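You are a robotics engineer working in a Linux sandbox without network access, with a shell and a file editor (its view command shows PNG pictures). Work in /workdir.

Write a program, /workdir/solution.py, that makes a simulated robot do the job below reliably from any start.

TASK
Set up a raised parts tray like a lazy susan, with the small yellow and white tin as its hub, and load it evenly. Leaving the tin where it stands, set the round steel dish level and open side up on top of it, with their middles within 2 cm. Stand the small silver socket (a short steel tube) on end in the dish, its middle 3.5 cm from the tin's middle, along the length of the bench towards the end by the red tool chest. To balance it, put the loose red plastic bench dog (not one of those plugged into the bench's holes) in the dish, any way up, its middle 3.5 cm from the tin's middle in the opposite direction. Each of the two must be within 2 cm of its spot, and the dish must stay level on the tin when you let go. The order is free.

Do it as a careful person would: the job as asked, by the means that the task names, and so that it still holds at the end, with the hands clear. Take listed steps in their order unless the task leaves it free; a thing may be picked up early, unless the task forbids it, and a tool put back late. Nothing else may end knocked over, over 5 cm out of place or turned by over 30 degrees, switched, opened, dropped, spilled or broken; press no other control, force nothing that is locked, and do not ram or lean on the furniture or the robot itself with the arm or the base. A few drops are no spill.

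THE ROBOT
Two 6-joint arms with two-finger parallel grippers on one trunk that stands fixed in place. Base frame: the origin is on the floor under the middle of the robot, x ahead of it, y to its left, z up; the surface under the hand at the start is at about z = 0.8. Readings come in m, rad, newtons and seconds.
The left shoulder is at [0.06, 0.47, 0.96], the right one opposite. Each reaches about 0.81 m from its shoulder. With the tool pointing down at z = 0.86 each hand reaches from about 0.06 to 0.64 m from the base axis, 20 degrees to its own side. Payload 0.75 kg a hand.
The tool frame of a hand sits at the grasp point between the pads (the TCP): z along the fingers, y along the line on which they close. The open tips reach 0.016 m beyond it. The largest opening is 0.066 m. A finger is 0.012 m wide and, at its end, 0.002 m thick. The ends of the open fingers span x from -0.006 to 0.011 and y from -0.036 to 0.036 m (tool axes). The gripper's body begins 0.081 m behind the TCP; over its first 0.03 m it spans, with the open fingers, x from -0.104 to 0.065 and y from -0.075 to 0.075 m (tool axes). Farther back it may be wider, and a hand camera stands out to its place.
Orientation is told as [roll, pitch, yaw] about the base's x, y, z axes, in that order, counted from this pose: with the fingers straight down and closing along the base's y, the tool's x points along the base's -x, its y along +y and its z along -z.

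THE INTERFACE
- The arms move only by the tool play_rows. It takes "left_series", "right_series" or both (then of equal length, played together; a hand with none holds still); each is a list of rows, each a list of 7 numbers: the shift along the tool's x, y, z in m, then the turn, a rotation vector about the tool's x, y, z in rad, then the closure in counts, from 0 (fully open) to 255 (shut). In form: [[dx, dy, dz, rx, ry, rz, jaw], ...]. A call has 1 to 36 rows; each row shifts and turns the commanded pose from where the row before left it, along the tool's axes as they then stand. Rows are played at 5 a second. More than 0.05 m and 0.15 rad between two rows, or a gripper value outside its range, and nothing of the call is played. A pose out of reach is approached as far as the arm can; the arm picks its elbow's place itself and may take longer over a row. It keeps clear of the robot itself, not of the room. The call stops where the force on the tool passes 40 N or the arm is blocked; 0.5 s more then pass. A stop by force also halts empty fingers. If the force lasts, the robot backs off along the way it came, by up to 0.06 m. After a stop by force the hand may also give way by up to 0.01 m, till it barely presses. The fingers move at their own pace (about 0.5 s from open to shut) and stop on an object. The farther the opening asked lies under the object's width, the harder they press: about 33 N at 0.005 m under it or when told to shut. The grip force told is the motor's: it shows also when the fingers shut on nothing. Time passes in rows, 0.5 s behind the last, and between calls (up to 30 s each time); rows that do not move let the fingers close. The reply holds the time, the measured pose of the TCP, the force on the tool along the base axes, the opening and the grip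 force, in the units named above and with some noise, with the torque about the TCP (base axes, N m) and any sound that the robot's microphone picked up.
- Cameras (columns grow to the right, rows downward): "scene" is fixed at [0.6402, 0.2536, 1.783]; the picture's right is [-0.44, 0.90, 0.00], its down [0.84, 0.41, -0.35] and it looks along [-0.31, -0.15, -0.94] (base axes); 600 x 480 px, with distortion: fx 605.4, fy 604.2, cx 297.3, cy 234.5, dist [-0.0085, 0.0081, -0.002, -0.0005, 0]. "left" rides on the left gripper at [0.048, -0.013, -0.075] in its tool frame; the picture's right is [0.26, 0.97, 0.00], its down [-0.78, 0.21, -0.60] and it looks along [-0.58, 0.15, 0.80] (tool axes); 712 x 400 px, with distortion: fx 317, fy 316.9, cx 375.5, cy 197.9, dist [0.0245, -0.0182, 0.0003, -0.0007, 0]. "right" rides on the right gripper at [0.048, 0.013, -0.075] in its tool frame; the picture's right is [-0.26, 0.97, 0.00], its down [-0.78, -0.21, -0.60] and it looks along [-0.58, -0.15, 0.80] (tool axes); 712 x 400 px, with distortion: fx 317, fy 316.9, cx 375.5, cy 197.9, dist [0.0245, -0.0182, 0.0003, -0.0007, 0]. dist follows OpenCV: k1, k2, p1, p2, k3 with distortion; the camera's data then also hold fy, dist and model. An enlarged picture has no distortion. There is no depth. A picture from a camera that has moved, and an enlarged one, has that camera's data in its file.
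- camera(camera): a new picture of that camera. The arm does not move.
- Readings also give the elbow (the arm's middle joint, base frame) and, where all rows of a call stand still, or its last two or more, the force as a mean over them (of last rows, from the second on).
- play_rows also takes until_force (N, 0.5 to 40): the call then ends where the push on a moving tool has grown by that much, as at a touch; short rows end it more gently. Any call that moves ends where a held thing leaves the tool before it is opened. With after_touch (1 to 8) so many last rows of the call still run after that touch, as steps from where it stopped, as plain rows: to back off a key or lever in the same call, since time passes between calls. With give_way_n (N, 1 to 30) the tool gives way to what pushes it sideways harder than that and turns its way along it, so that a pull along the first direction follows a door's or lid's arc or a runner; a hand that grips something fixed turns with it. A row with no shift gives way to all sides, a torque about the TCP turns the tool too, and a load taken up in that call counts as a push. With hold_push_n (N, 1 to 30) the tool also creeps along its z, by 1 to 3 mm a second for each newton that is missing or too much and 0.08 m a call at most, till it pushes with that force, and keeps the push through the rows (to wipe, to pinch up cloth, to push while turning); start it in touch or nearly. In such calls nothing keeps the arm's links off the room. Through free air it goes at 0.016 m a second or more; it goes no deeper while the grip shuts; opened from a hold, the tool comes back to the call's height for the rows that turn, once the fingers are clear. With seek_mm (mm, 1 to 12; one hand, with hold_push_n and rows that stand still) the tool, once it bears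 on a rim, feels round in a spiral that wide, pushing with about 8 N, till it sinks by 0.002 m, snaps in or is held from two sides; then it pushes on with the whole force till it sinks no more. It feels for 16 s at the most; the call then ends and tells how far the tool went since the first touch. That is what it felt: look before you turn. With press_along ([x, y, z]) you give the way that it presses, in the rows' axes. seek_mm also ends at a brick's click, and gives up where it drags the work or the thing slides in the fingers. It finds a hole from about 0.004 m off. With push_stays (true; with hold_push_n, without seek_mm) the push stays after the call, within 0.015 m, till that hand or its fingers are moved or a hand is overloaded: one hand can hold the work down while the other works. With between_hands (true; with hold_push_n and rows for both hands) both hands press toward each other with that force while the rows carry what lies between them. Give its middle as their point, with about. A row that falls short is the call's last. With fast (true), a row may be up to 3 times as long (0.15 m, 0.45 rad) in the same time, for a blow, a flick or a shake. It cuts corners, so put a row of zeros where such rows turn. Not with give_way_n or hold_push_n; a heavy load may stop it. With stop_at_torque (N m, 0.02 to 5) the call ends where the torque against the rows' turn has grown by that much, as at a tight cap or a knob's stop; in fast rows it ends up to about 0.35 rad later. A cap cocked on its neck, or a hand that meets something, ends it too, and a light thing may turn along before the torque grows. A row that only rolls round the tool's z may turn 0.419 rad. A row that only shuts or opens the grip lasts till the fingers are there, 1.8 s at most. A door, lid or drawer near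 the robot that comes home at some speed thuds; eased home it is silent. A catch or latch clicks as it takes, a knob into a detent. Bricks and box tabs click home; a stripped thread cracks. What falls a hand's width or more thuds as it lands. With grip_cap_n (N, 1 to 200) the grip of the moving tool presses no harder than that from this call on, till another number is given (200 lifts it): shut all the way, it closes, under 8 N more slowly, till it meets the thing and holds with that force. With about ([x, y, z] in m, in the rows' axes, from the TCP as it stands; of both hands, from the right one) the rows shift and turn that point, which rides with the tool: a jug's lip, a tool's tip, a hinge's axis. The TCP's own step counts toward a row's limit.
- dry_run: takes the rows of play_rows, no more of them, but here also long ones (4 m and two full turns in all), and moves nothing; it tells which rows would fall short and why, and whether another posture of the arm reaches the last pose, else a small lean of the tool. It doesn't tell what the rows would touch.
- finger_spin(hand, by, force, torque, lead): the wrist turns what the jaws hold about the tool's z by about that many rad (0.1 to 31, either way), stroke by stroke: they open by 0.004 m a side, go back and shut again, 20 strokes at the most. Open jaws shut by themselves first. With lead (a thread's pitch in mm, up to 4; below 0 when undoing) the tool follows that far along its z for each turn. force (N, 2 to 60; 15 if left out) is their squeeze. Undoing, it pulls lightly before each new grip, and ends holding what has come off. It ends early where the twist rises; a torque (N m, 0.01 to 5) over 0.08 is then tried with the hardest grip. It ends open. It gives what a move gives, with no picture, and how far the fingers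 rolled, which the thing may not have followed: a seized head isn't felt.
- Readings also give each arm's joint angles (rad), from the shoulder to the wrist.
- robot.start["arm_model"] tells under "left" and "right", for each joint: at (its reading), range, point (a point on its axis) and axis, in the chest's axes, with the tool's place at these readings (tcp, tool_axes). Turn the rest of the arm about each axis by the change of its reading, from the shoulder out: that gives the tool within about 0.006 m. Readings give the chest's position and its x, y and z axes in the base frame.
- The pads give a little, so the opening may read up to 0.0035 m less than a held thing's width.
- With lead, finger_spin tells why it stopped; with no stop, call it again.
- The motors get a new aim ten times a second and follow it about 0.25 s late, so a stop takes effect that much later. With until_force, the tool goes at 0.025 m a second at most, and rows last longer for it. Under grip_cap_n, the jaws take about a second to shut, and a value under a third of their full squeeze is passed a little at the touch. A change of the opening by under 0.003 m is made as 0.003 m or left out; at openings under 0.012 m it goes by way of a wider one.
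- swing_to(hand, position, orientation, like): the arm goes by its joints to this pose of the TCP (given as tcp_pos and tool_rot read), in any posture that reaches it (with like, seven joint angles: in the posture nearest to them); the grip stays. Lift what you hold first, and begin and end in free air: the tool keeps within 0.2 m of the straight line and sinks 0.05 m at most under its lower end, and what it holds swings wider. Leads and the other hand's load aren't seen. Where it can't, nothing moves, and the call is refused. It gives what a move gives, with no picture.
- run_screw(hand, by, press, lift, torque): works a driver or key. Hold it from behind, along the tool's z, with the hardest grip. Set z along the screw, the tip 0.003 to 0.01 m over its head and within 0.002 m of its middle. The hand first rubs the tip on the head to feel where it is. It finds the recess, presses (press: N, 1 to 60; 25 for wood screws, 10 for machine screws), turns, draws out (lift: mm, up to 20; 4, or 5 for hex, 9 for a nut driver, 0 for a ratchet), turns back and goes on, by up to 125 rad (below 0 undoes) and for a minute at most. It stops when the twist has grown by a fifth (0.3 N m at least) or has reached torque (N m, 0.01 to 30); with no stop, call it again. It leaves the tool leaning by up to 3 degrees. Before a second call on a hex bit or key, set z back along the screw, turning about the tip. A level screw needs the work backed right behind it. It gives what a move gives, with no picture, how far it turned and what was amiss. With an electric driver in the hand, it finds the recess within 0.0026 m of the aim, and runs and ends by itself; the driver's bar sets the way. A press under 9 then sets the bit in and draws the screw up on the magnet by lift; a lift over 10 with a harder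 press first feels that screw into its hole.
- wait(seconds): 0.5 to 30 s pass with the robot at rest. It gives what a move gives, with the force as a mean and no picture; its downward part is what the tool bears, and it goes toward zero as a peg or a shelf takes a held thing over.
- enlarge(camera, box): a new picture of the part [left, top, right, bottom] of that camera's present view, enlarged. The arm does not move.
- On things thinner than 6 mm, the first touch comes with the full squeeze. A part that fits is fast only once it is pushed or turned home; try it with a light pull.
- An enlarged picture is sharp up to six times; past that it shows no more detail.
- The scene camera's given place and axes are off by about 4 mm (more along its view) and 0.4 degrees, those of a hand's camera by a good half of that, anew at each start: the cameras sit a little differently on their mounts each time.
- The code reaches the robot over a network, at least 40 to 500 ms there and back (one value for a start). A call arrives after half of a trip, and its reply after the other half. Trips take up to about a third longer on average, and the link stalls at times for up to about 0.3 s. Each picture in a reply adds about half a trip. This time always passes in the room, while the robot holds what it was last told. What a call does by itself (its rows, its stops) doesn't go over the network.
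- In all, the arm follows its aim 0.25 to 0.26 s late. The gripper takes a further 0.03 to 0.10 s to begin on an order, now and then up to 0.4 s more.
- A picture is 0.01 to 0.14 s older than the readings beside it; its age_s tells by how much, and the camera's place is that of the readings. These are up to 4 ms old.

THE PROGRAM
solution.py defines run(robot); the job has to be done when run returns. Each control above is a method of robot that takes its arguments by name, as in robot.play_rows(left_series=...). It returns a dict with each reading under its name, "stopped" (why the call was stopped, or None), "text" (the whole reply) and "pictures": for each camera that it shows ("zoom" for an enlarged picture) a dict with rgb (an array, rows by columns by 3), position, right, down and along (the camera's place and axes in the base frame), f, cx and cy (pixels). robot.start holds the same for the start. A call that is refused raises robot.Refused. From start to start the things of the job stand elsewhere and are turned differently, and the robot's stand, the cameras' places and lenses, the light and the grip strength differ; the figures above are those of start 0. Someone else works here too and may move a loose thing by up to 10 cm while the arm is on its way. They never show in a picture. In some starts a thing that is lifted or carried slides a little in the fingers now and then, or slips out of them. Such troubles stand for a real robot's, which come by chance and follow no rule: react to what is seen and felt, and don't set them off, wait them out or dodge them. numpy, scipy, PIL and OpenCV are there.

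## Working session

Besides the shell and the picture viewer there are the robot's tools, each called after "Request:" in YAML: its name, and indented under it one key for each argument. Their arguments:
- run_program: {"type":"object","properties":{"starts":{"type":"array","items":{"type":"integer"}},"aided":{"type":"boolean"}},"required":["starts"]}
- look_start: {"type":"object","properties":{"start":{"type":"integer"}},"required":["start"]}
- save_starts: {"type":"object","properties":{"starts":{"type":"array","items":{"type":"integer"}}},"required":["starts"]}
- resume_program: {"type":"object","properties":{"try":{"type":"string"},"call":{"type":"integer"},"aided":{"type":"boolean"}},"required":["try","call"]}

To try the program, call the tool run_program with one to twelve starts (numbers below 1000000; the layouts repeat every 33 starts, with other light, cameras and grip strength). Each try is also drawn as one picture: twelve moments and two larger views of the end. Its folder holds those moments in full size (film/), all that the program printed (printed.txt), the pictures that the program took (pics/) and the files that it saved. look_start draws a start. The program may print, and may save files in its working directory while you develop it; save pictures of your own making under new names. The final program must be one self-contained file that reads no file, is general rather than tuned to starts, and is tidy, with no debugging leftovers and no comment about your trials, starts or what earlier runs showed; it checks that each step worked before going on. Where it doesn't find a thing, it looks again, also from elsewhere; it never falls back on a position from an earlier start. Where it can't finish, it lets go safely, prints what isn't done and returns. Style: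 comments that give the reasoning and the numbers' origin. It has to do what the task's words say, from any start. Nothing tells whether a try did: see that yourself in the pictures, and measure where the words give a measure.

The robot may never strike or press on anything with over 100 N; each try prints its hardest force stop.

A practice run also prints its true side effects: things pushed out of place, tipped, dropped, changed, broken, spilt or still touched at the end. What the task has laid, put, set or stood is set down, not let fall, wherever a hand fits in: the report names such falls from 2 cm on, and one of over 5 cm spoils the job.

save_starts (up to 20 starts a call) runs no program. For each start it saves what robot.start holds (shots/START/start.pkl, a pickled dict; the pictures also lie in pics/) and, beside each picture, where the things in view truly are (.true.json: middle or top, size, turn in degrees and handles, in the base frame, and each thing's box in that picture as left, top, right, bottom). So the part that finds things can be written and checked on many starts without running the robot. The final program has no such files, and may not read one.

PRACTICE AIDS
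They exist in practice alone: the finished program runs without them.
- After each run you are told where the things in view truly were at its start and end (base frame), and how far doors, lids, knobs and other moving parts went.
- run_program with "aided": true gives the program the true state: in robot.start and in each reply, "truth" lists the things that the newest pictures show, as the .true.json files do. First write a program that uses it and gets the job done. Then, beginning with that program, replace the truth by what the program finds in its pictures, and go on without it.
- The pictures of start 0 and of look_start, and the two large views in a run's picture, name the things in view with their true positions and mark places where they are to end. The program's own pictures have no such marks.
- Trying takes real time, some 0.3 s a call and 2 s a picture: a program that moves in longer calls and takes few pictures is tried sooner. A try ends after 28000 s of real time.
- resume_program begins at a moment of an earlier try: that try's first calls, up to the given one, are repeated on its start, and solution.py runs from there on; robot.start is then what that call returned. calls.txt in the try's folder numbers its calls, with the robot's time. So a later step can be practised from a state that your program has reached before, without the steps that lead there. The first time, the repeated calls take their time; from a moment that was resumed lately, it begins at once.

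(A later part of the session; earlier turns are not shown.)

```bash
cd /workdir && cat src/2_vision.py
```

```text
class View:
    """A picture, the pose of its camera (right, down, along), and maps made from it."""

    def __init__(self, picture):
        self.rgb = np.asarray(picture["rgb"], np.float32)
        self.height, self.width = self.rgb.shape[:2]
        u, _, vt = np.linalg.svd(np.array([picture[k] for k in ("right", "down", "along")], float).T)
        self.pose = Pose(np.array(picture["position"], float), u @ vt)
        self.focal = np.array([picture["f"], picture.get("fy", picture["f"])], float)
        self.centre = np.array([picture["cx"], picture["cy"]], float)
        self.dist = np.array(picture.get("dist", np.zeros(5)), float)
        self.clear = np.ones((self.height, self.width), np.float32)     # 0 where a finger is in the way
        self._edges = {}

        # Colour ratios hold in sun and shade alike. Warmth is 0.5 to 0.8 for wood and the dog, and near 0
        # for steel. Hue is about 0.8 for the sticker's yellow and 0.35 to 0.65 for wood, by the camera's
        # colour cast; the dog's red has under half the wood's hue.
        r, g, b = cv2.split(blur(self.rgb, 1.0))
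        self.warmth = warmth = (r - b) / (r + 6)
        hue = (g - b) / (np.maximum(r - b, 0) + 3)
        wood_hue = float(np.median(np.r_[hue[(warmth > 0.45) & (hue > 0.3)], np.full(5000, 0.5)]))
        self.grey = ramp(warmth, 0.42, 0.2)
        self.red = ramp(warmth, 0.25, 0.4) * ramp(hue / wood_hue, 0.72, 0.48)
        self.redness = (r - g) / (r + g + 12)
        self.yellow = ramp(warmth, 0.08, 0.16) * ramp(hue, 0.55, 0.7)
        self.wood = (1 - self.grey) * (1 - self.red)

    def seen_from(self, pose):
        other = copy.copy(self)
        other.pose = pose
        return other

    def project(self, points):
        local = self.pose.to_local(points)
        depth = np.maximum(local[..., 2], 1e-3)
        x, y = local[..., 0] / depth, local[..., 1] / depth
        if self.dist.any():
            k1, k2, p1, p2, k3 = self.dist
            r2 = np.minimum(x * x + y * y, 2.5)      # the lens model only holds inside the picture
            gain = 1 + r2 * (k1 + r2 * (k2 + r2 * k3))
            x, y = (x * gain + 2 * p1 * x * y + p2 * (r2 + 2 * x * x),
                    y * gain + p1 * (r2 + 2 * y * y) + 2 * p2 * x * y)
        return np.stack([x, y], -1) * self.focal + self.centre

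    def on_level(self, pixels, height):
        """Where the rays through these pixels meet a level plane."""
        pixels = np.asarray(pixels, float)
        flat = cv2.undistortPoints(((pixels - self.centre) / self.focal).reshape(-1, 1, 2), np.eye(3), self.dist)
        rays = np.concatenate([flat.reshape(pixels.shape), np.ones(pixels.shape[:-1] + (1,))], -1) @ self.pose.axes.T
        return self.pose.place + rays * (height - self.pose.place[2]) / np.minimum(rays[..., 2:], -1e-3)

    def pixels_per_metre(self, place):
        return self.focal[0] / max(self.pose.to_local(place)[2], 0.03)

    def sample(self, image, points):
        """The image's values at a 2-D array of world points; 0 outside the picture."""
        pixels = np.clip(self.project(points), -9, 9999).astype(np.float32)
        return cv2.remap(image, pixels[..., 0], pixels[..., 1], cv2.INTER_LINEAR)

    def shows(self, points):
        """The share of these points that are in the picture and not behind a finger."""
        return float(self.sample(self.clear, np.reshape(points, (1, -1, 3))).mean())

    def hide(self, points):
        """Mark a convex body that stands in front of everything else."""
        hull = cv2.convexHull(np.clip(self.project(points), -5000, 5000).astype(np.int32))
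        cv2.fillConvexPoly(self.clear, hull, 0)
        cv2.polylines(self.clear, [hull], True, 0, 5)

    def edges(self, sigma):
        """Per pixel: the colour gradient's strength and direction, and the gradient of greyness."""
        sigma = float(2 ** (np.round(2 * np.log2(np.clip(sigma, 1, 8))) / 2))
        if sigma not in self._edges:
            def slopes(image):
                return [cv2.Sobel(image, cv2.CV_32F, *d, scale=1 / 8) for d in ((1, 0), (0, 1))]
            # Slopes are squared before they are smoothed, which keeps thin lines: steel on steel shows little else.
            gx, gy = slopes(np.log(blur(self.rgb, 0.9) + 10))
            xx, xy, yy = (blur(product.mean(2), 0.7 * sigma) for product in (gx * gx, gx * gy, gy * gy))
            # A step of 6 % in brightness has a slope of 0.02 and counts half: the camera's noise
            # stays below that, and no single glint outweighs the rest of an outline.
            energy = xx + yy + 0.02 ** 2
            maps = [(xx - yy) / energy, 2 * xy / energy, *slopes(sigma * blur(self.grey, sigma))]
            self._edges[sigma] = np.dstack(maps).reshape(-1, 4)
        return self._edges[sigma]

    def support(self, lines, sigma):
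        """How well the picture bears out polylines (trials x points x 3), each from about 0 to 1.

        Returns the match with edges of any kind, and that with a step from steel on the
        line's left to wood on its right. Hidden parts count neither for nor against.
        """
        pixels = self.project(lines)
        along = unit(np.diff(pixels, axis=-2))
        x, y = np.moveaxis(np.rint((pixels[:, 1:] + pixels[:, :-1]) / 2), -1, 0)
        inside = (x >= 0) & (x < self.width) & (y >= 0) & (y < self.height)
        index = np.where(inside, y * self.width + x, 0).astype(np.intp)
        seen = self.clear.ravel()[index] * inside
        maps = self.edges(sigma)[index]
        nx, ny = along[..., 1], -along[..., 0]
        edge = maps[..., 0] * (nx * nx - ny * ny) + maps[..., 1] * 2 * nx * ny
        step = (maps[..., 2] * nx + maps[..., 3] * ny) / 0.35       # slope of a full, slightly soft step
        count = 0.85 * seen.sum(-1) + 0.15 * seen.shape[-1]
        return (edge * seen).sum(-1) / count, (step * seen).sum(-1) / count


def rate_dish(view, places, axes, sigma):
    """Three rings: both edges of the rolled rim, and the wall's lower edge, seen from inside or outside."""
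    spokes = ring(1, 0, 90)
    eye = np.einsum("nij,ni->nj", axes, view.pose.place - places)
    # All in the dish's section, as (radius, height over its middle).
    bead = np.array([DISH_RADIUS - BEAD, DISH_HEIGHT / 2 - BEAD])
    sight = unit(np.stack(np.broadcast_arrays(eye @ spokes.T, eye[:, 2:]), -1) - bead)
    outside = (sight @ [np.cos(WALL_SLOPE), -np.sin(WALL_SLOPE)] > 0)[..., None]
    across = BEAD * sight[..., ::-1] * [1, -1]
    corner = np.array([FLOOR_RADIUS, FLOOR_HEIGHT - DISH_HEIGHT / 2])
    (outline, step), (inner, _), (middle, _) = (
        view.support(placed(section[..., :1] * spokes + section[..., 1:] * UP, places, axes), sigma)
        for section in (np.where(outside, corner + [SHEET, -SHEET], bead + across), bead - across,
                        np.where(outside, bead + across, corner)))
    return 0.3 * outline + 0.3 * step + 0.15 * inner + 0.25 * middle


def rate_tin(view, places, axes, sigma):
    rim, step = view.support(placed(ring(TIN_RADIUS - 0.0003, TIN_HEIGHT / 2 - 0.001, 60), places, axes), sigma)
    dot, hole = view.support(placed(ring(STICKER_RADIUS, STICKER_HEIGHT - TIN_HEIGHT / 2), places, axes), sigma)
    return 0.3 * rim + 0.25 * step + 0.2 * dot - 0.25 * hole


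def rate_tin_foot(view, places, axes, sigma):
    """What shows of the tin under the dish: the near half of its steel foot, between wood and label, and its sides."""
    side = unit(np.cross(UP, view.pose.place - places))
    frame = np.stack([np.cross(side, UP), side, np.broadcast_to(UP, side.shape)], -1)
    arc = np.roll(ring(TIN_RADIUS - 0.0005, 0.001 - TIN_HEIGHT / 2, 60)[:-1], 14, 0)[:29]
    rise = np.outer(np.linspace(0.003, 0.015, 5), UP)
    edge, step = view.support(placed(np.vstack([arc[0] + rise[::-1], arc, arc[-1] + rise]), places, frame), sigma)
    _, label = view.support(placed(arc[4:-4] + (LABEL_HEIGHT - 0.001) * UP, places, frame), sigma)
    return (edge + step - label) / 2


def rate_socket(view, places, axes, sigma):
    """The outline of a tube: both rings of the end that faces the camera, two sides, the far end's arc."""
    eye = view.pose.place - places
    facing = np.sum(unit(eye) * axes[:, :, 2], -1)
    axis = axes[:, :, 2] * np.where(facing < 0, -1, 1)[:, None]
    side = unit(np.cross(axis, eye))
    frame = np.stack([np.cross(side, axis), side, axis], -1)
    near, far = ring(SOCKET_RADIUS, SOCKET_HEIGHT / 2), ring(SOCKET_RADIUS, -SOCKET_HEIGHT / 2)
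    outline = np.vstack([near[6:18], np.linspace(near[18], far[18], 8, endpoint=False), far[18:24], far[:6],
                         np.linspace(far[6], near[6], 9)])
    edge, step = view.support(placed(outline, places, frame), sigma)
    end, _ = view.support(placed(near, places, frame), sigma)
    bore, _ = view.support(placed(ring(BORE_RADIUS, SOCKET_HEIGHT / 2), places, frame), sigma)
    share = 0.5 * ramp(np.abs(facing), 0.1, 0.5)        # seen from the side, the end shows no rings
    lying = 1 - np.abs(axes[:, 2, 2])                   # then its sides would fit any straight edge, too
    return (1 - share) * edge + share * (end + bore) / 2 + 0.3 * step - 0.12 * lying


def rate_dog(view, places, axes, sigma):
    """The silhouette's overlap with red (intersection over union), and the drop in redness along its edge.

    The dog's mirror image in the dish is red too, but blurred and dimmer. So only red of
    over half the greatest strength counts against a silhouette that leaves it out.
    """
    scale = min(1.0, 2.0 / sigma)
    size = int(view.pixels_per_metre(places[0]) * 0.09 * scale) + 1
    corner = view.project(places[0]) - size / 2 / scale
    window = np.array([[scale, 0, -corner[0] * scale], [0, scale, -corner[1] * scale]])
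    clear, red, redness, rgb = (cv2.warpAffine(image, window, (size, size))
                                for image in (view.clear, view.red * view.clear, view.redness, view.rgb))
    strength = red * (rgb[..., 0] - rgb[..., 1])
    strong = red * ramp(strength / (np.percentile(strength, 96) + 1), 0.4, 0.7)
    # Summed over an area, a field's divergence is its flow through that area's edge.
    slope = np.array(np.gradient(blur(redness, 1.2)))
    flow = -slope * clear / (np.hypot(*slope) + 0.02)
    maps = np.dstack([red, clear - strong, np.gradient(flow[0], axis=0) + np.gradient(flow[1], axis=1)]).astype(np.float32)
    parts = [((view.project(placed(part, places, axes)) - corner) * scale * 16).astype(np.int32)
             for part in PARTS["dog"]]
    rates, strong_area = [], strong.sum()
    for outlines in zip(*parts):
        mask = np.zeros((size, size), np.uint8)
        for outline in outlines:
            cv2.fillConvexPoly(mask, cv2.convexHull(outline), 1, shift=4)
        common, rest, edge = np.array(cv2.mean(maps, mask)[:3]) * cv2.countNonZero(mask)
        union = strong_area + rest + 1
        rates.append(0.6 * common / union + 0.6 * edge / (4 * np.sqrt(union)))
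    return np.array(rates)


RATE = {"dish": rate_dish, "tin": rate_tin, "socket": rate_socket, "dog": rate_dog}


def search(rate, spread, rounds, count):
    """Maximise rate(trials, fineness) around zero by the cross-entropy method.

    The fineness runs from 0 to 1 over the rounds, so that a coarse look leads into a sharp one.
    """
    random = np.random.default_rng(0)
    free = np.flatnonzero(spread)
    best, shape = np.zeros(len(spread)), np.eye(len(free))
    for fineness in np.minimum(1, np.linspace(0, 1.4, rounds)):
        steps = random.multivariate_normal(np.zeros(len(free)), shape, count)
        steps[0] = 0
        trials = np.tile(best, (count, 1))
        trials[:, free] += steps * spread[free]
        rates = rate(trials, fineness)
        order = np.argsort(-rates)
        best = trials[order[0]]
        elite = steps[order[:count // 8]] - steps[order[0]]
        shape = 0.8 * elite.T @ elite / len(elite) + 0.08 * shape
    return best, float(rates[order[0]])


def refine(thing, views, shift, twist=(0, 0, 0), pivot=None, rounds=9, rate=None):
    """Fit a thing to pictures. shift and twist: how far it may be off along and about the pivot's axes."""
    pivot, rate = pivot or Pose(thing.place), rate or RATE[thing.name]

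    def poses(trials):
        turns = turn(trials[:, 3:] @ pivot.axes.T)
        return pivot.to_world(trials[:, :3]) + turns @ (thing.place - pivot.place), turns @ thing.axes

    def mean_rate(trials, fineness):
        coarse = np.clip(max(shift) / 3, 0.0008, 0.003 if thing.name != "socket" else 0.0012)
        detail = coarse ** (1 - fineness) * 0.0004 ** fineness
        return np.mean([rate(view, *poses(trials), detail * view.pixels_per_metre(thing.place)) for view in views], 0)

    best, fit = search(mean_rate, np.array([*shift, *twist], float), rounds, 100 if thing.name == "dog" else 400)
    places, axes = poses(best[None])
    return replace(thing, place=places[0], axes=axes[0], fit=fit)


def refine_resting(thing, views, doubt):
    """Fit a thing that may have shifted and turned a little on its support, but not tipped."""
    return refine(thing, views, (doubt, doubt, 0), (0, 0, 0.08 if thing.name == "dog" or thing.lean > 0.5 else 0))


def fit_resting(name, views, near, support, doubt):
    """The best of a thing's ways to rest on a level support, within about doubt of the sight line to near."""
    pixel = views[0].project(near)
    tries = []
    for rest in RESTS[name]:
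        round_about_vertical = name != "dog" and not any(rest)
        yaws = [0.0] if round_about_vertical else np.arange(12) * np.pi / 6
        guesses = [Thing.resting(name, near, support, rest, yaw) for yaw in yaws]
        place = views[0].on_level(pixel, guesses[0].place[2])
        twist = (0, 0, 0 if round_about_vertical else 0.25)
        if len(guesses) > 1:
            rates = RATE[name](views[0], np.tile(place, (len(yaws), 1)), np.array([g.axes for g in guesses]),
                               0.0012 * views[0].pixels_per_metre(place))
            guesses = [guesses[i] for i in np.argsort(-rates)[:2]] if name == "dog" else guesses[:6]
        tries += [refine(replace(guess, place=place), views, (doubt, doubt, 0), twist) for guess in guesses]
    best = max(tries, key=lambda thing: thing.fit)
    return right_way_round(best, views[0]) if name == "socket" and best.lean > 0.5 else best


def right_way_round(socket, view):
    """A lying socket with its own z towards its hexagon. A groove 4 mm off its middle marks the other end."""
    axis = socket.axes[:, 2]
    arc = socket.place + SOCKET_RADIUS * turn(np.outer(np.linspace(-1, 1, 9), axis)) @ UP
    (ahead, behind), _ = view.support(np.array([arc + 0.004 * axis, arc - 0.004 * axis]), 1)
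    return socket if behind > ahead else replace(socket, axes=socket.axes * [1, -1, -1])


# Where things are looked for: the part of the bench that an arm can reach, in 2 mm cells.
CELL = 0.002
SEARCH_X, SEARCH_Y = np.arange(0.2, 0.76, CELL), np.arange(-0.76, 0.76, CELL)
LOAD_HEIGHT = 0.02                   # of the middle of what shows of the socket or the dog, however they rest


def level_grid(xs, ys, height):
    return np.dstack([*np.meshgrid(xs, ys, indexing="ij"), np.full((len(xs), len(ys)), height)])


def ring_mean(image, inner, outer):
    """The mean over a ring about each cell."""
    offsets = np.arange(-int(outer / CELL), int(outer / CELL) + 1) * CELL
    radius = np.hypot(*np.meshgrid(offsets, offsets))
    kernel = ((radius >= inner) & (radius <= outer)).astype(np.float32)
    return cv2.filter2D(image, -1, kernel / kernel.sum(), borderType=cv2.BORDER_CONSTANT)


def colours(views, grid):
    """Grey, red, yellow and pallor as these views show them on a grid, and where they show it at all."""
    maps = sum(np.array([view.sample(image * view.clear, grid)
                         for image in (view.grey, view.red, view.yellow, 1 - view.warmth, 1)]) for view in views)
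    return maps / np.maximum(maps[-1], 0.5)


def sightings(name, views):
    """The likeliest places of a thing in wide views, by its colour and size, best first."""
    height = {"dish": DISH_HEIGHT, "tin": STICKER_HEIGHT}.get(name, LOAD_HEIGHT)
    grid = level_grid(SEARCH_X, SEARCH_Y, BENCH + height)
    grey, red, yellow, pallor, shown = colours(views, grid)
    wood = (shown - grey) * (1 - red)
    if name == "dish":
        likely = ring_mean(grey, 0, 0.07) * ring_mean(grey, 0.062, 0.072) * ring_mean(wood, 0.078, 0.088)
    elif name == "tin":
        likely = ring_mean(grey, 0.015, 0.034) ** 2 * ring_mean(wood, 0.04, 0.06) * (0.3 + ring_mean(yellow, 0, 0.008))
    elif name == "socket":
        # It mirrors the wood and may be far from grey, but it is always paler than the wood round it.
        around = ring_mean(wood, 0.014, 0.022)
        likely = ramp(ring_mean(pallor, 0, 0.008) * around / (ring_mean(pallor * wood, 0.014, 0.022) + 0.01), 1.1, 1.7) * around ** 2
    else:
        likely = ring_mean(red, 0, 0.022) * (0.3 + ring_mean(1 - red, 0.035, 0.045)) * (0.5 + ring_mean(wood, 0.03, 0.05))
    within_reach = ramp(grid[..., 0], 0.8, 0.55)
    return peaks(likely * within_reach, grid, 20, 0.025 if name == "socket" else 0.045)


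def sockets_in(dish, view, count):
    """The likeliest places of the socket on the dish's floor, where only its outline tells it."""
    offsets = np.arange(-FLOOR_RADIUS, FLOOR_RADIUS, 0.0015)
    grid = level_grid(dish.place[0] + offsets, dish.place[1] + offsets, dish.foot + FLOOR_HEIGHT + 0.012).reshape(-1, 3)
    grid = grid[apart(grid, dish.place) < FLOOR_RADIUS - 0.005]
    turns = [np.eye(3)] + [turn(yaw * UP) @ turn(RESTS["socket"][1]) for yaw in np.arange(8) * np.pi / 8]
    likely = np.max([rate_socket(view, grid, np.tile(axes, (len(grid), 1, 1)), 0.001 * view.pixels_per_metre(dish.place))
                     for axes in turns], 0)
    return peaks(likely, grid, count, 0.015)


def peaks(likely, grid, count, spacing):
    found = []
    while len(found) < count and likely.max() > 0.03:
        found.append(grid[np.unravel_index(likely.argmax(), likely.shape)])
        likely[apart(grid, found[-1]) < spacing] = 0
    return found


class GrainMap:
    """The bench top's grain and scratches as seen from straight above."""

    STEP = 0.0005                    # about one pixel of a hand camera over the bench
    CORNER = np.array([0.15, -0.9])
    SHAPE = (1600, 3600)
    PATCH = 24                       # half the side of a matched patch, in cells

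    def __init__(self):
        self.grain = np.zeros(self.SHAPE, np.float32)
        self.known = np.zeros(self.SHAPE, bool)

    def flatten(self, view, low, high):
        """A view's grain between two corner cells, freed of the light; and where it is wood."""
        grid = level_grid(*(self.CORNER[k] + self.STEP * np.arange(low[k], high[k]) for k in (0, 1)), BENCH)
        wood = view.sample(view.wood * view.clear * (view.rgb[..., 0] > 14), grid)
        wood = cv2.erode((blur(wood, 1.5) > 0.5).astype(np.float32), np.ones((7, 7), np.uint8))
        light = np.log(view.sample(view.rgb, grid) @ np.float32([0.3, 0.6, 0.1]) + 4)
        grain = (blur(light, 1) - blur(light * wood, 3) / (blur(wood, 3) + 1e-4)) * wood
        # Long streaks would match anywhere along the bench, so most of them is taken out.
        grain = (grain - 0.7 * cv2.GaussianBlur(grain, (0, 0), sigmaX=10, sigmaY=0.01)) * wood
        return grain / np.sqrt(blur(grain * grain, 5) / (blur(wood, 5) + 1e-3) + 1e-5), wood > 0, grid

    def cell(self, place):
        return np.clip(((np.asarray(place)[..., :2] - self.CORNER) / self.STEP).astype(int), 0, self.SHAPE)

    def is_wood(self, places):
        return self.known[tuple(np.moveaxis(self.cell(places), -1, 0))]

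    def add(self, view):
        cells = self.cell(view.on_level([[x, y] for x in (0, view.width) for y in (0, view.height)], BENCH))
        low, high = cells.min(0), cells.max(0)
        if (high - low).min() > 20:
            grain, wood, _ = self.flatten(view, low, high)
            window = np.s_[low[0]:high[0], low[1]:high[1]]
            np.copyto(self.grain[window], grain, where=wood & ~self.known[window])
            self.known[window] |= wood

    def matches(self, view, reach):
        """Pairs of places: where the view puts a patch of wood, and where the map has it."""
        ahead = view.pose.place + 0.12 * unit(view.pose.axes[:, 2] * [1, 1, 0])
        low = np.clip(self.cell(ahead) - 400, 0, np.array(self.SHAPE) - 800)
        grain, wood, grid = self.flatten(view, low, low + 800)
        half, wide = self.PATCH, self.PATCH + reach
        seen, mapped = [], []
        for i in range(half, 800 - half, half):
            for j in range(half, 800 - half, half):
                a, b = low + (i, j)
                patch = np.s_[i - half:i + half, j - half:j + half]
                if (wood[patch].mean() < 0.7 or not (wide <= a <= self.SHAPE[0] - wide and wide <= b <= self.SHAPE[1] - wide)
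                        or self.known[a - half:a + half, b - half:b + half].mean() < 0.3):
                    continue
                match = cv2.matchTemplate(self.grain[a - wide:a + wide, b - wide:b + wide], grain[patch], cv2.TM_CCORR)
                _, peak, _, (x, y) = cv2.minMaxLoc(match)
                if 0 < x < 2 * reach and 0 < y < 2 * reach and peak > 0.2 * np.sum(grain[patch] ** 2):
                    # A parabola through the peak and its neighbours gives the fraction of a cell.
                    before, after = match[[y - 1, y], [x, x - 1]], match[[y + 1, y], [x, x + 1]]
                    offset = np.array([y, x]) - reach + 0.5 * (before - after) / (before + after - 2 * peak - 1e-6)
                    seen.append(grid[i, j])
                    mapped.append(grid[i, j, :2] + offset * self.STEP)
        return np.reshape(seen, (-1, 3)), np.reshape(mapped, (-1, 2))

    def locate(self, view, trust):
        """The pose of a hand's camera that lines its picture up with the map, or None.

        trust: how far the view's own pose may be off (rad, m). It settles what a small patch of wood leaves open.
        """
        def pose_at(x):
            return Pose(view.pose.place + x[3:], turn(x[:3]) @ view.pose.axes)

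        def misses(x, rays, mapped):
            pose = pose_at(x)
            rays = rays @ pose.axes.T
            return (pose.place + rays * (BENCH - pose.place[2]) / rays[:, 2:])[:, :2] - mapped

        def cost(x, rays, mapped):
            return np.r_[misses(x, rays, mapped).ravel() / self.STEP, x / np.repeat(trust, 3)]

        x = np.zeros(6)
        for reach in (int(2 * (trust[1] + 0.15 * trust[0]) / self.STEP) + 10, 12, 5):
            seen, mapped = self.matches(view.seen_from(pose_at(x)), reach)
            if len(seen) >= 12 and reach > 12:
                _, agree = cv2.estimateAffine2D(np.float32(seen[:, :2]), np.float32(mapped),
                                                ransacReprojThreshold=0.002, maxIters=5000)
                seen, mapped = seen[agree.ravel() > 0], mapped[agree.ravel() > 0]
            if len(seen) < 8:
                return None
            rays = pose_at(x).to_local(seen)
            x = least_squares(cost, x, args=(rays, mapped), loss="cauchy").x
        # By chance about one patch in ten would land this near; a true match has nearly all of them.
        good = np.linalg.norm(misses(x, rays, mapped), axis=1) < 0.0006
        return pose_at(x) if good.sum() >= 20 and good.mean() > 0.6 else None
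```

```bash
cd /workdir && cat src/4_plan.py
```

```text
YAWS = np.arange(24) * np.pi / 12
HOVER = 0.09                         # an approach begins this far back from the grasp
# A carried thing stays low, but so far over all else that it may slide in the fingers and still pass.
CLEARANCE = {"dish": 0.045, "socket": 0.025, "dog": 0.025}
PLATFORM_FRONT, PLATFORM_TOP = 0.22, 0.85       # the slab that carries the arms


@dataclass
class Grasp:
    tool: Pose
    width: float                     # of the thing between the fingers

    @property
    def opening(self):
        return min(WIDEST, self.width + PLAY)


def grasps(thing):
    """Ways to pinch a thing, at all turns that suit its shape and at several tilts.

    They are deep, so that a thing which slides a little is still held; but the pinch
    stays 10 mm, and so the tips 5 mm, over the surface below.
    """
    if thing.name == "dish":
        # Across the wall and along its slope.
        wall = np.array([0, FLOOR_RADIUS + SHEET / 2 + 0.01 * np.tan(WALL_SLOPE), FLOOR_HEIGHT + 0.01 - DISH_HEIGHT / 2])
        pinches = [thing.carry(Pose(turn(yaw * UP) @ (wall * [1, side, 1]), attitude(yaw, tilt, -side * WALL_SLOPE)))
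                   for yaw in YAWS for side in (1, -1) for tilt in np.radians([-15, 0, 15, 30])]
        return [Grasp(pinch.carry(Pose(-PINCH)), SHEET) for pinch in pinches]
    if thing.name == "dog":
        middle, lines = thing.to_world(HEAD_MIDDLE), zip(thing.axes.T[:2], HEAD[:2])
    else:
        across = turn(np.outer(YAWS[:12], UP))[:, 0] if thing.lean < 0.5 else [np.cross(UP, thing.axes[:, 2])]
        middle, lines = thing.place, [(line, 2 * SOCKET_RADIUS) for line in across]
    beyond = PINCH - UP * min(0.008, middle[2] - thing.foot - 0.01)
    return [Grasp(Pose(middle, attitude(np.arctan2(line[1], line[0]) + half, tilt)).carry(Pose(-beyond)), width)
            for line, width in lines if abs(line[2]) < 0.25
            for half in (-np.pi / 2, np.pi / 2) for tilt in np.radians([-45, -30, -15, 0, 10, 20, 28, 36, 45, 52])]


def ways_up(held):
    """A held thing's own directions that may point up once it is set down."""
    if held.name == "dish":
        return [UP]
    if held.name == "socket":
        return [UP, unit(-held.axes[2] * [1, 1, 0])]         # standing, or lying with the hand above it
    return [turn(half * UP) @ turn(rest).T @ UP for rest in RESTS["dog"] for half in (0, np.pi)]


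def set_downs(held, spot, yaws):
    """Tool poses that put a held thing on a spot, a point on the surface below its middle."""
    tools = []
    for up in {tuple(np.round(up, 6) + 0) for up in ways_up(held)}:
        now = FINGERS_DOWN @ held.axes @ up
        if now[2] > np.cos(np.radians(55)):
            level = turn(unit(np.cross(now, UP)) * np.arccos(min(1.0, now[2]))) @ FINGERS_DOWN
            thing = Pose(np.zeros(3), level).carry(held)
            offset = thing.place * [1, 1, 0] + thing.foot * UP
            tools += [Pose(spot - yawed @ offset, yawed @ level) for yawed in turn(np.outer(yaws, UP))]
    return tools


def gaps(points, things):
    """From each point to the nearest of the bench, the robot's platform and these things."""
    platform = np.maximum(points[..., 0] - PLATFORM_FRONT, points[..., 2] - PLATFORM_TOP)
    return np.min([points[..., 2] - BENCH, platform] + [thing.distance(points) for thing in things], 0)


def pose_costs(hand, tools, opening, things):
    """How awkward it is to work at each pose; infinite if out of reach or without room.

    The costs are in rough units of risk: 1 for the edge of the arm's reach, for a tilt of
    40 degrees, or for a part of the hand that all but touches something.
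    """
    strain = np.max([hand.strain([change(tool) for tool in tools]) for change in (
        lambda tool: tool, lambda tool: tool.shifted(0.03 * UP), lambda tool: tool.backed(HOVER))], 0)
    costs = np.full(len(tools), np.inf)
    able = np.flatnonzero(strain < 1)
    if len(able):
        places, axes = stacked([tools[i] for i in able])
        points = hand_points(opening)
        room = np.min([gaps(placed(points - back * UP, places, axes), things) for back in (0, 0.015, 0.04)], 0)
        # The hand's body needs 8 mm more than the fingers do, and keeps 45 mm over the bench
        # where it can: the tools that lie about there are lower than that.
        room[:, -len(BODY):] -= 0.008
        low = ramp(placed(BODY, places, axes)[..., 2].min(1), BENCH + 0.045, BENCH + 0.015)
        tight = np.sum(ramp(room[:, points[:, 2] <= 0], 0.016, 0.002) ** 2, 1) / 12      # the tips are meant to be near
        tilt = np.arccos(np.clip(-axes[:, 2, 2], -1, 1))
        costs[able] = np.where(room.min(1) > 0.001, strain[able] ** 2 + (tilt / 0.7) ** 2 + tight + low, np.inf)
    return costs


def route(hand, start, end, held, opening, things):
    """Poses from start to end that rise no more than needed to clear things.

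    Seen from above, the wrist goes straight, which keeps it within reach. The tool's slant
    changes evenly and apart from its yaw, so that a carried thing stays upright.
    """
    ends = []
    for pose, angles in zip((start, end), hand.angles([start, end])):
        _, _, z, w = Rotation.from_matrix(pose.axes @ FINGERS_DOWN).as_quat()
        yaw, near = 2 * np.arctan2(z, w), angles[0] - angles[5]
        yaw = near + (yaw - near + np.pi) % (2 * np.pi) - np.pi          # the way round that the spin allows
        ends.append(np.r_[pose.backed(WRIST).place, yaw, turn_vector(turn(-yaw * UP) @ pose.axes @ FINGERS_DOWN)])
    change = np.abs(ends[1] - ends[0])
    count = int(max(np.linalg.norm(change[:3]) / 0.02, change[3:].sum() / 0.12)) + 2
    way = [Pose(x[:3], turn(x[3] * UP) @ turn(x[4:]) @ FINGERS_DOWN).backed(-WRIST) for x in np.linspace(*ends, count)]

    # The fingers keep 15 mm from everything, and the hand's body 25 mm.
    points = hand_points(opening)
    margins = np.where(np.arange(len(points)) < len(points) - len(BODY), 0.015, 0.025)
    if held:
        margins = np.r_[margins, np.full(len(skin(held.name)), CLEARANCE[held.name] - 0.001)]
        points = np.vstack([points, held.to_world(skin(held.name))])
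    lifts = np.arange(0, 0.2, 0.01)
    cloud = placed(points, *stacked(way))
    blocked = np.array([(gaps(cloud + lift * UP, things) < margins).any(1) for lift in lifts])
    need = np.max(blocked * (lifts[:, None] + 0.01), 0)
    # Rise a step early and sink a step late, and by no more than 3 cm a step.
    steps = np.abs(np.arange(count) - np.arange(count)[:, None])
    need = np.max(need - 0.03 * np.maximum(steps - 1, 0), 1)
    return [pose.shifted(lift * UP) for pose, lift in zip(way, need)] + [end]


def skin(name):
    """Points all over a thing, no more than 15 mm or so apart."""
    parts = [np.reshape(part, (2, -1, 3)) for part in PARTS[name]]
    return np.vstack([np.linspace(*part, 4).reshape(-1, 3) for part in parts])


def best_set_down(hand, start, held, spot, things, width=None, limit=np.inf):
    """The cheapest tool pose that stands a held thing on a spot, and its cost; (None, inf) if none is under limit."""
    tools, width = set_downs(held, spot, YAWS), width or hand.opening
    if tools:
        places, axes = stacked(tools)
        turning = np.abs(hand.angles(tools) - hand.angles([start]))[:, 3:].sum(1)
        costs = pose_costs(hand, tools, min(WIDEST, width + PLAY), things) + 0.05 * turning
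        # Just before it lands, the thing itself must have 3 mm of room.
        costs[gaps(placed(held.to_world(skin(held.name)), places + 0.006 * UP, axes), things).min(1) < 0.003] = np.inf
        if held.name == "socket":
            # A fallen socket is stood up by a hand that comes from its hexagon's side. Where none
            # can, it is first laid on the bench with that end towards the shoulder.
            hexagon = (axes @ held.axes)[:, :, 2]
            laying = np.inf if spot[2] > BENCH else 10 + 4 * hexagon @ unit(spot - hand.shoulder)
            costs += np.where(hexagon[:, 2] > 0.5, 0, laying)
        for i in np.argsort(costs)[:3]:
            above = tools[i].shifted(CLEARANCE[held.name] * UP)
            if costs[i] < limit and hand.strain(route(hand, start, above, held, width, things)).max() < 1.1:
                return tools[i], costs[i]
    return None, np.inf


def grasp_costs(hand, thing, things):
    """A hand's feasible grasps on a thing, as (cost, grasp), cheapest first."""
    options = grasps(thing)
    costs = np.zeros(len(options))
    for opening in {grasp.opening for grasp in options}:
        alike = [i for i, grasp in enumerate(options) if grasp.opening == opening]
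        costs[alike] = pose_costs(hand, [options[i].tool for i in alike], opening, things + [thing]) + 10 * opening
    costs += 0.05 * np.abs(hand.angles([grasp.tool for grasp in options]) - hand.joints)[:, 3:].sum(1)
    for failure in hand.failures:        # what did not work is tried differently the next time
        if np.linalg.norm(failure.tool.place - thing.place) < 0.08:
            costs += [0.5 * ramp(failure.tool.angle_to(grasp.tool), 0.8, 0) for grasp in options]
    return [(costs[i], options[i]) for i in np.argsort(costs) if costs[i] < np.inf]


@dataclass
class Plan:
    hand: Hand
    thing: Thing
    grasp: Grasp
    spot: np.ndarray
    result: Thing                    # how the thing will rest there
    cost: float


def best_plan(hands, thing, spot, things):
    """The cheapest way for one of these hands to take a thing to a spot, or None."""
    best = None
    for hand in hands:
        for cost, grasp in grasp_costs(hand, thing, things)[:40]:
            limit = (best.cost if best else np.inf) - cost
            if limit > 0:
                held = grasp.tool.relative(thing)
                tool, more = best_set_down(hand, grasp.tool.shifted(0.02 * UP), held, spot, things, grasp.width, limit)
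                if tool:
                    best = Plan(hand, thing, grasp, spot, tool.carry(held), cost + more)
    return best
```

```bash
cd /workdir && cat src/5_job.py; cat dev/scenario.py
```

```text
# The robot stands at the bench's long edge, and the red tool chest is at the end on its left.
TO_CHEST = np.array([0.0, 1.0, 0.0])
OFFSETS = {"dish": 0 * TO_CHEST, "socket": SPOT_RADIUS * TO_CHEST, "dog": -SPOT_RADIUS * TO_CHEST}
LOADS = ("socket", "dog")
HIGH = BENCH + 0.17                  # a TCP at this height passes over the loaded dish on the tin
BOTH_REACH = np.array([0.25, 0, BENCH])          # the nearer to this, the better both hands get at a place
ROUNDS = 14                          # the job takes 4 to 7 when nothing goes wrong


class Survey:
    """Where the four things are, and the ways to find that out."""

    def __init__(self, robot):
        self.robot = robot
        self.overview = View(robot.start["pictures"]["scene"])
        self.grain = GrainMap()
        self.hands = [Hand(robot, side, self.grain) for side in ("left", "right")]
        self.things = {}                 # each thing as last seen
        self.close_ups = {}              # the picture in which it was last found
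        self.fixtures = None             # where the bench was grey and red at first, but for the four things
        self.random = np.random.default_rng(0)

    def others(self, name):
        return [thing for thing in self.things.values() if thing.name != name]

    def travel(self, hand, goal, speed=0.2):
        things = self.others(hand.held.name if hand.held else None)
        hand.follow(route(hand, hand.pose, goal, hand.held, hand.opening, things), speed)

    def park(self, hand):
        """Fold an arm back over the platform, out of the scene camera's view and the other arm's way."""
        inward = -np.sign(hand.shoulder[1])
        rest = Pose(hand.shoulder + [0, 0.25 * inward, 0.09], attitude(inward * np.pi / 2))
        if apart(hand.pose.place, rest.place) > 0.04:
            if self.things or hand.pose.place[2] < HIGH:
                self.travel(hand, rest)
            hand.swing(rest)

    def enlarge(self, centre, factor):
        size = np.array([self.overview.width, self.overview.height])
        box = np.rint(size / factor)
        corner = np.clip(np.rint(centre - box / 2), 0, size - box)
        return View(self.robot.enlarge(camera="scene", box=[int(v) for v in (*corner, *corner + box)])["pictures"]["zoom"])

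    def close_up(self, name, place):
        return self.enlarge(self.overview.project(place), 3.5 if name == "dish" else 6)

    def tiles(self):
        """Threefold enlargements of the bench within reach; they also go into the grain map."""
        size = np.array([self.overview.width, self.overview.height])
        views = []
        for i, j in np.ndindex(3, 3):
            pixels = (np.array(list(np.ndindex(5, 5))) / 4 + (i, j)) * size / 3
            x, y, _ = self.overview.on_level(pixels, BENCH).T
            if np.any((x > 0.28) & (x < 0.7) & (np.abs(y) < 0.65)):
                views.append(self.enlarge(pixels.mean(0), 2.9))
                self.grain.add(views[-1])
        return views

    def peer(self, place, unlike=None):
        """A hand's picture of a place from 0.2 m to one side, low enough to see under the raised dish.

        The view is mostly along the bench, where there is wood to match; chance varies it from
        time to time. unlike: an earlier view, from which this one is to differ by 60 degrees.
        """
        tools = [Pose(turn(yaw * UP) @ [-0.2, 0, HIGH] + place * [1, 1, 0], attitude(yaw)) for yaw in YAWS]
        costs = np.array([hand.strain(tools) for hand in self.hands]) ** 2 + 0.5 * np.abs(np.cos(YAWS))
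        if unlike:
            costs += 2 * (apart(stacked(tools)[0], place + 0.2 * unit((unlike.pose.place - place) * [1, 1, 0])) < 0.2)
        side, index = np.unravel_index(np.argmin(costs + 0.15 * self.random.random(costs.shape)), costs.shape)
        hand = self.hands[side]
        hand.set_openings(WIDEST)
        self.travel(hand, tools[index])
        view = hand.look()
        self.park(hand)
        if hand.located:
            self.grain.add(view)
        return view

    def support_under(self, name, view, near):
        """The height of the surface that a thing seen towards near stands on."""
        below = self.things.get({"dish": "tin", "tin": None}.get(name, "dish"))
        if below:
            height = below.top if name == "dish" else below.foot + FLOOR_HEIGHT
            if apart(view.on_level(view.project(near), height + 0.02), below.place) < DISH_RADIUS:
                return height
        return BENCH

    def is_fixture(self, name, place):
        """Whether something else of this thing's colour was there from the first: a hole, a pen, a crank."""
        cell = np.abs(SEARCH_X - place[0]).argmin(), np.abs(SEARCH_Y - place[1]).argmin()
        return self.fixtures is not None and self.fixtures[int(name == "dog")][cell]

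    def is_possible(self, thing):
        """Fixtures, the dog's peg and the dish's wall all have edges like the socket's; it cannot be inside them."""
        if thing.name != "socket":
            return True
        core = thing.to_world(rod(0.004, -0.01, 0.01))
        return (all(other.distance(core).min() > 0 for other in self.others("socket"))
                and (thing.is_raised or not self.is_fixture("socket", thing.place)))

    def candidates(self, name, tiles, side_views):
        """Fits of a thing wherever it may be, at ever greater effort, each with its picture."""
        def closely(places):
            for place in places:
                view = self.close_up(name, place)
                yield fit_resting(name, [view], place, self.support_under(name, view, place), 0.005), view

        def new(views, count):
            return [place for place in sightings(name, views) if not self.is_fixture(name, place)][:count]

        yield from closely(new(tiles(), 6))
        if name == "socket" and "dish" in self.things:
            yield from closely(sockets_in(self.things["dish"], self.close_ups["dish"], 4))
        # From the side, something beyond the bench may pass for a thing on it; a second view tells them apart.
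        for view in side_views():
            for place in new([view], 2):
                support = self.support_under(name, view, place)
                thing = fit_resting(name, [view], place, support, 0.005)
                if thing.certainty > 0:
                    yield fit_resting(name, [view, self.peer(thing.place, view)], thing.place, support, 0.005), view

    def find(self, name, tiles, side_views):
        """A thing where it was last seen or put, if the picture bears that out; else the best fit anywhere."""
        best = faint = None
        if name in self.things:
            last = self.things[name]
            view = self.close_ups[name] = self.close_up(name, last.place)
            same = refine_resting(last, [view], 0.004)
            best = fit_resting(name, [view], last.place, self.support_under(name, view, last.place), 0.005)
            # From one side, the dog on its peg and on its head look much alike; so a change must fit clearly better.
            if apart(same.place, last.place) < 0.015 and same.fit > best.fit - 0.06:
                if same.certainty > 0:
                    return same
                faint = same if same.certainty > -0.5 else None      # will do if it is nowhere else
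            if not self.is_possible(best):
                best = None
            elif best.certainty > 1:
                return best
        for thing, view in self.candidates(name, tiles, side_views):
            if self.is_possible(thing) and (not best or thing.certainty > best.certainty):
                best, self.close_ups[name] = thing, view
                if best.certainty > 1:
                    break
        return best if best and best.certainty > 0 else faint

    def check_tin(self):
        """Measure the tin under the dish, from the side; where it can't be made out, the last measure stands."""
        dish = self.things["dish"]
        view = self.peer(dish.place)
        guesses = [self.things["tin"]] + [Thing.resting("tin", place, BENCH) for place in dish.place + ring(0.015, 0, 6)[1:]]
        tin = max((refine(guess, [view], (0.006, 0.006, 0), rate=rate_tin_foot) for guess in guesses), key=lambda tin: tin.fit)
        if tin.fit > 0.6 and apart(tin.place, self.things["tin"].place) > 0.004:
            self.things["tin"] = tin

    def survey(self):
        """Find all four things afresh; one that is nowhere to be seen is forgotten."""
        tiles = functools.cache(self.tiles)
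        side_views = functools.cache(lambda: [self.peer(np.array([0.45, y, BENCH])) for y in (-0.5, -0.17, 0.17, 0.5)])
        for name in ("dish", "tin", "dog", "socket"):
            if name == "tin" and "dish" in self.things and self.things["dish"].is_raised:
                continue                 # it is under the dish
            thing = self.find(name, tiles, side_views)
            self.things.pop(name, None)
            if thing:
                self.things[name] = thing
        if len(self.things) == 4 and self.fixtures is None:
            for tile, thing in itertools.product(tiles(), self.things.values()):
                tile.hide(thing.points)
            maps = colours(tiles(), level_grid(SEARCH_X, SEARCH_Y, BENCH + LOAD_HEIGHT))
            self.fixtures = [blur(colour, 1) > 0.5 for colour in maps[:2]]


class Job(Survey):
    """The choice of each next move, and the handling."""

    def __init__(self, robot):
        super().__init__(robot)
        self.tin_checked = False         # whether the tin was measured since the dish came onto it
        self.stuck = set()               # loads that no hand could get at while the dish was up

    def spot(self, name):
        """Where a thing belongs: the point of the tin's top or the dish's floor under its middle."""
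        tin = self.things["tin"]
        return tin.place + OFFSETS[name] + UP * (TIN_HEIGHT / 2 + (name != "dish") * FLOOR_HEIGHT)

    def is_done(self, name):
        """Whether a thing is at its spot, with 6 mm of the tolerance kept for the error of measuring it."""
        if name not in self.things or "tin" not in self.things:
            return False
        thing, spot = self.things[name], self.spot(name)
        return (apart(thing.place, spot) < TOLERANCE - 0.006 and abs(thing.foot - spot[2]) < 0.01
                and (name == "dog" or thing.lean < 0.1))

    def left_to_do(self):
        return [name for name in ("dish",) + LOADS if not self.is_done(name)]

    # Choosing the next move

    def raised_dish(self):
        return Thing.resting("dish", self.spot("dish"), self.spot("dish")[2])

    def is_hidden(self, places):
        """Whether the dish, when it is on the tin, hides each of these places from the scene camera."""
        dish = self.raised_dish()
        return apart(self.overview.on_level(self.overview.project(places), dish.top), dish.place) < DISH_RADIUS

    def free_spots(self, name, near):
        """Spots of bare wood in plain view, 7 cm apart and with 4 cm of room round a thing; the nearest first."""
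        radius = DISH_RADIUS if name == "dish" else 0.035
        spots = level_grid(np.arange(0.3, 0.53, 0.02), np.arange(-0.56, 0.57, 0.02), BENCH).reshape(-1, 3)
        discs = spots[:, None] + np.vstack([ring(r, 0) for r in np.linspace(0, radius, 4)])
        keep = (self.grain.is_wood(discs).mean(1) > 0.97) & ~self.is_hidden(discs).any(1)
        for thing in self.others(name) + [self.raised_dish()]:
            keep &= apart(spots, thing.place) > radius + 0.04 + apart(thing.points, thing.place).max()
        chosen = []
        for spot in sorted(spots[keep], key=lambda spot: apart(spot, near)):
            if all(apart(spot, other) > 0.07 for other in chosen):
                chosen.append(spot)
        return chosen

    def plan_aside(self, name):
        """The cheapest move that takes a thing down to the bench."""
        thing = self.things[name]
        plans = [best_plan(self.hands, thing, spot, self.others(name)) for spot in self.free_spots(name, thing.place)[:10]]
        return min(filter(None, plans), key=lambda plan: plan.cost, default=None)

    def plan_for(self, name):
        """The next move that brings a thing towards its spot: straight there, or to a better place on the bench."""
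        if name not in self.things:
            return None
        thing, spot, later = self.things[name], self.spot(name), self.others(name)
        must_move = False
        if name != "dish" and not self.is_done("dish"):
            later = [self.raised_dish() if other.name == "dish" else other for other in later]
            must_move = name in self.stuck or self.is_hidden(thing.place + ring(0.03, 0)).any()
        best = None if must_move else best_plan(self.hands, thing, spot, later)
        # Handling a thing once more counts as 1, and no way by the bench comes under 2.5 in all.
        least = best.cost if best else np.inf
        for tried, halt in enumerate(self.free_spots(name, BOTH_REACH)):
            if best and (least < 2.5 or tried >= 6):
                break
            first = best_plan(self.hands, thing, halt, self.others(name))
            second = first and best_plan(self.hands, first.result, spot, later)
            if second and first.cost + second.cost + 1 < least:
                best, least = first, first.cost + second.cost + 1
        return best

    def moves(self):
        """The moves that could come next, best first; None for one that no hand can make.

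        The dish goes up before the loads, but after any load that has to change places on the bench.
        If a load ends up hidden or out of reach beside the raised dish, the dish comes down again.
        It is only ever moved after it was emptied.
        """
        in_dish = [name for name in LOADS if name in self.things and self.things[name].is_raised]
        plans = {name: self.plan_for(name) for name in LOADS if not self.is_done(name)}
        if self.is_done("dish"):
            self.stuck = {name for name in plans if not plans[name]}
            yield from (plans.get(name) for name in in_dish)
            if not self.stuck:
                yield from plans.values()
        yield from (self.plan_aside(name) for name in in_dish)
        yield from (plan for plan in plans.values() if plan and plan.spot[2] == BENCH)
        if self.is_done("dish"):
            yield self.plan_aside("dish")
        elif not self.stuck:
            yield self.plan_for("dish")

    def next_plan(self):
        missing = [name for name in PARTS if name not in self.things]
        plan = "tin" not in missing and "dish" not in missing and next(filter(None, self.moves()), None)
        if not plan:
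            raise Setback(f"the {missing[0]} is not to be seen" if missing else "no hand can make the next move")
        self.stuck.discard(plan.thing.name)
        return plan

    # Handling

    def confirm(self, thing, view):
        """Fit a resting thing to a new picture; it must still be where it was, and about as plain to see."""
        seen = refine_resting(thing, [view], 0.003)
        if seen.fit < 0.65 * thing.fit or apart(seen.place, thing.place) > 0.01:
            raise Setback(f"the {thing.name} is not where it was")
        self.things[thing.name] = seen
        return seen

    def pick(self, plan):
        hand, name = plan.hand, plan.thing.name
        hand.failures.append(plan.grasp)             # until it has worked
        hand.set_openings(WIDEST)
        self.travel(hand, plan.grasp.tool.backed(HOVER))
        view = hand.look()
        if not hand.errors.any():
            raise Setback(f"the {hand.side} hand's picture does not match the bench")

        # Seen from two sides, the way the thing rests is certain; and the arm's errors are now known.
        thing = fit_resting(name, [self.close_ups[name], view], plan.thing.place, plan.thing.foot, 0.003)
        thing = self.confirm(replace(thing, fit=max(thing.fit, 0.8 * plan.thing.fit)), view)
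        hand.failures.pop()
        plan = best_plan([hand], thing, plan.spot, self.others(name)) or replace(plan, cost=np.inf)
        hand.failures.append(plan.grasp)
        if plan.cost == np.inf:
            raise Setback(f"the {hand.side} hand cannot take the {name}")

        grip = thing.relative(plan.grasp.tool)
        hand.set_openings(plan.grasp.opening)
        self.travel(hand, plan.grasp.tool.backed(0.06), 0.1)
        for distance in (0.03, 0):
            thing = self.confirm(thing, hand.look())
            hand.move(thing.carry(grip).backed(distance), 0.05)
        thing = self.confirm(thing, hand.look())
        if np.linalg.norm(hand.pose.place - thing.carry(grip).place) > 0.003:
            hand.move(thing.carry(grip), 0.03)

        hand.grip(plan.grasp.width)
        if not hand.grips or abs(hand.opening - plan.grasp.width) > 0.006:
            raise Setback(f"the fingers have not closed on the {name}")
        # The fingers have slid it along their closing line, to the middle.
        held = hand.pose.relative(thing)
        hand.held = held.shifted(held.carry(grip).to_world(PINCH) * [0, -1, 0])
        hand.failures.pop()
        hand.follow([hand.pose.shifted(0.02 * UP)], 0.05)
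        self.check_hold(hand)

    def check_hold(self, hand):
        """See that the thing is still held, and whether it has slid down or turned between the fingers.

        The dark socket does not show well enough in the fingers for that; lowering it by touch allows for a slide.
        """
        name = hand.held.name
        if not hand.grips:
            raise Setback(f"the {name} has slipped out")
        views = [hand.look()]
        if name == "socket":
            return
        thing, pinch = hand.pose.carry(hand.held), hand.pose.carry(Pose(PINCH))
        if name == "dish":
            views.append(self.close_up(name, thing.place))
        still = refine(thing, views, (0.0008, 0.0008, 0.0008), (0.01, 0.01, 0.01), pinch, 6)
        down = unit(pinch.axes[:, 1] * pinch.axes[2, 1] - UP)         # along the pads
        droop = 0.08 if name == "dish" else 0.02
        slid = max((refine(thing.shifted(slide * down), views, (0.003, 0.001, 0.004), (droop, 0.1, 0.02), pinch, 12)
                    for slide in (0, 0.012)), key=lambda thing: thing.fit)
        hand.held = hand.pose.relative(slid if slid.fit > still.fit + 0.04 else still)

    def set_down(self, hand, spot):
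        name = hand.held.name
        tool, _ = best_set_down(hand, hand.pose, hand.held, spot, self.others(name))
        if not tool:
            raise Setback(f"the {hand.side} hand cannot set the {name} down")

        # Halt at full height short of the spot, where a thing that has slid cannot strike the tin or the dish.
        way = route(hand, hand.pose, tool.shifted(CLEARANCE[name] * UP), hand.held, hand.opening, self.others(name))
        halt = max([0] + [i for i, pose in enumerate(way) if apart(pose.to_world(hand.held.place), spot) > 0.13])
        hand.follow(way[:halt + 1], 0.12)
        self.check_hold(hand)
        if name == "dish" and spot[2] > BENCH:
            # The arm may hide the tin now, but bare wood in its place is a sure sign.
            view = self.close_up("tin", spot)
            if view.sample(view.wood, (spot + ring(0.025, 0))[None]).mean() > 0.5:
                raise Setback("the tin is not where it was")
        tool = min(set_downs(hand.held, spot, YAWS), key=tool.angle_to)
        self.travel(hand, tool.shifted(CLEARANCE[name] * UP), 0.1)
        self.check_hold(hand)
        tool = min(set_downs(hand.held, spot, YAWS), key=tool.angle_to)
        hand.move(tool.shifted(0.018 * UP), 0.04)
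        hand.look()
        tool = min(set_downs(hand.held, spot, YAWS), key=tool.angle_to)

        # In free air the hand keeps within 3 mm of its aim; 4.5 mm behind it, the thing rests with a few newtons.
        for height in np.arange(0.014, -0.023, -0.003):
            hand.follow([tool.shifted(height * UP)], 0.02, learn=0)
            if hand.pose.place[2] > tool.place[2] + height + 0.0045:
                break
        else:
            raise Setback(f"the {name} finds nothing to rest on")
        self.things[name] = tool.carry(hand.held)
        self.withdraw(hand)

    def withdraw(self, hand):
        """Let go of whatever rests between the fingers, and draw them back along their length."""
        if hand.grips:
            hand.let_go()
        if hand.pose.place[2] < HIGH:
            hand.follow([hand.pose.backed(distance) for distance in (0.01, 0.03, 0.06)], 0.06)

    def clear_hands(self):
        """Put a thing that is still held back on the bench, and park both arms."""
        for hand in self.hands:
            if hand.held and hand.grips:
                name = hand.held.name
                origin = self.things[name].place * [1, 1, 0] + BENCH * UP
                spots = (spot for spot in self.free_spots(name, origin)
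                         if best_set_down(hand, hand.pose, hand.held, spot, self.others(name))[0])
                self.set_down(hand, next(spots, origin))
            hand.held = None
            if hand.pose.place[2] < BENCH + 0.13 or hand.grips:
                self.withdraw(hand)
            self.park(hand)

    def run(self):
        idle = 0                         # rounds in a row in which no move was to be found
        for rounds_left in reversed(range(ROUNDS)):
            try:
                self.clear_hands()
                self.survey()
                if self.is_done("dish") and not self.tin_checked:
                    self.check_tin()
                    self.tin_checked = True
                if not self.left_to_do() or not rounds_left or idle == 2:
                    break
                idle += 1
                plan = self.next_plan()
                idle = 0
                self.tin_checked = plan.thing.name != "dish" and self.is_done("dish")
                self.pick(plan)
                self.set_down(plan.hand, plan.spot)
            except (Setback, self.robot.Refused) as setback:
                print(f"Setback: {setback}.")
        if self.left_to_do():
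            print(f"Not done: the {' and the '.join(self.left_to_do())}.")
        else:
            print("The dish is on the tin, with the socket and the dog at their spots.")


def run(robot):
    Job(robot).run()
START=int(os.getcwd().split('start')[-1])
# start: (thing, which check_hold after the pick lets it go)
DROPS={8:("dish",1),10:("socket",1),12:("socket",2)}
def scenario(robot):
    what=DROPS.get(START); f=Job.check_hold; n=[0]
    def check_hold(job,hand):
        if what and hand.held.name==what[0]:
            n[0]+=1
            if n[0]==what[1]+1:
                say('PRINT scenario drop')
                if what[0]=='socket' and what[1]!=1:
                    p=hand.pose; hand.follow([Pose(p.place+.005*UP,p.axes@turn([0,.45,0]))],.05)
                robot.play_rows(**{hand.side+'_series':[[0,0,0,0,0,0,255-int(255*(hand.opening+.012)/WIDEST)]]*4}); hand.set_openings(0)
        f(job,hand)
    Job.check_hold=check_hold
    sol.run(robot)
```

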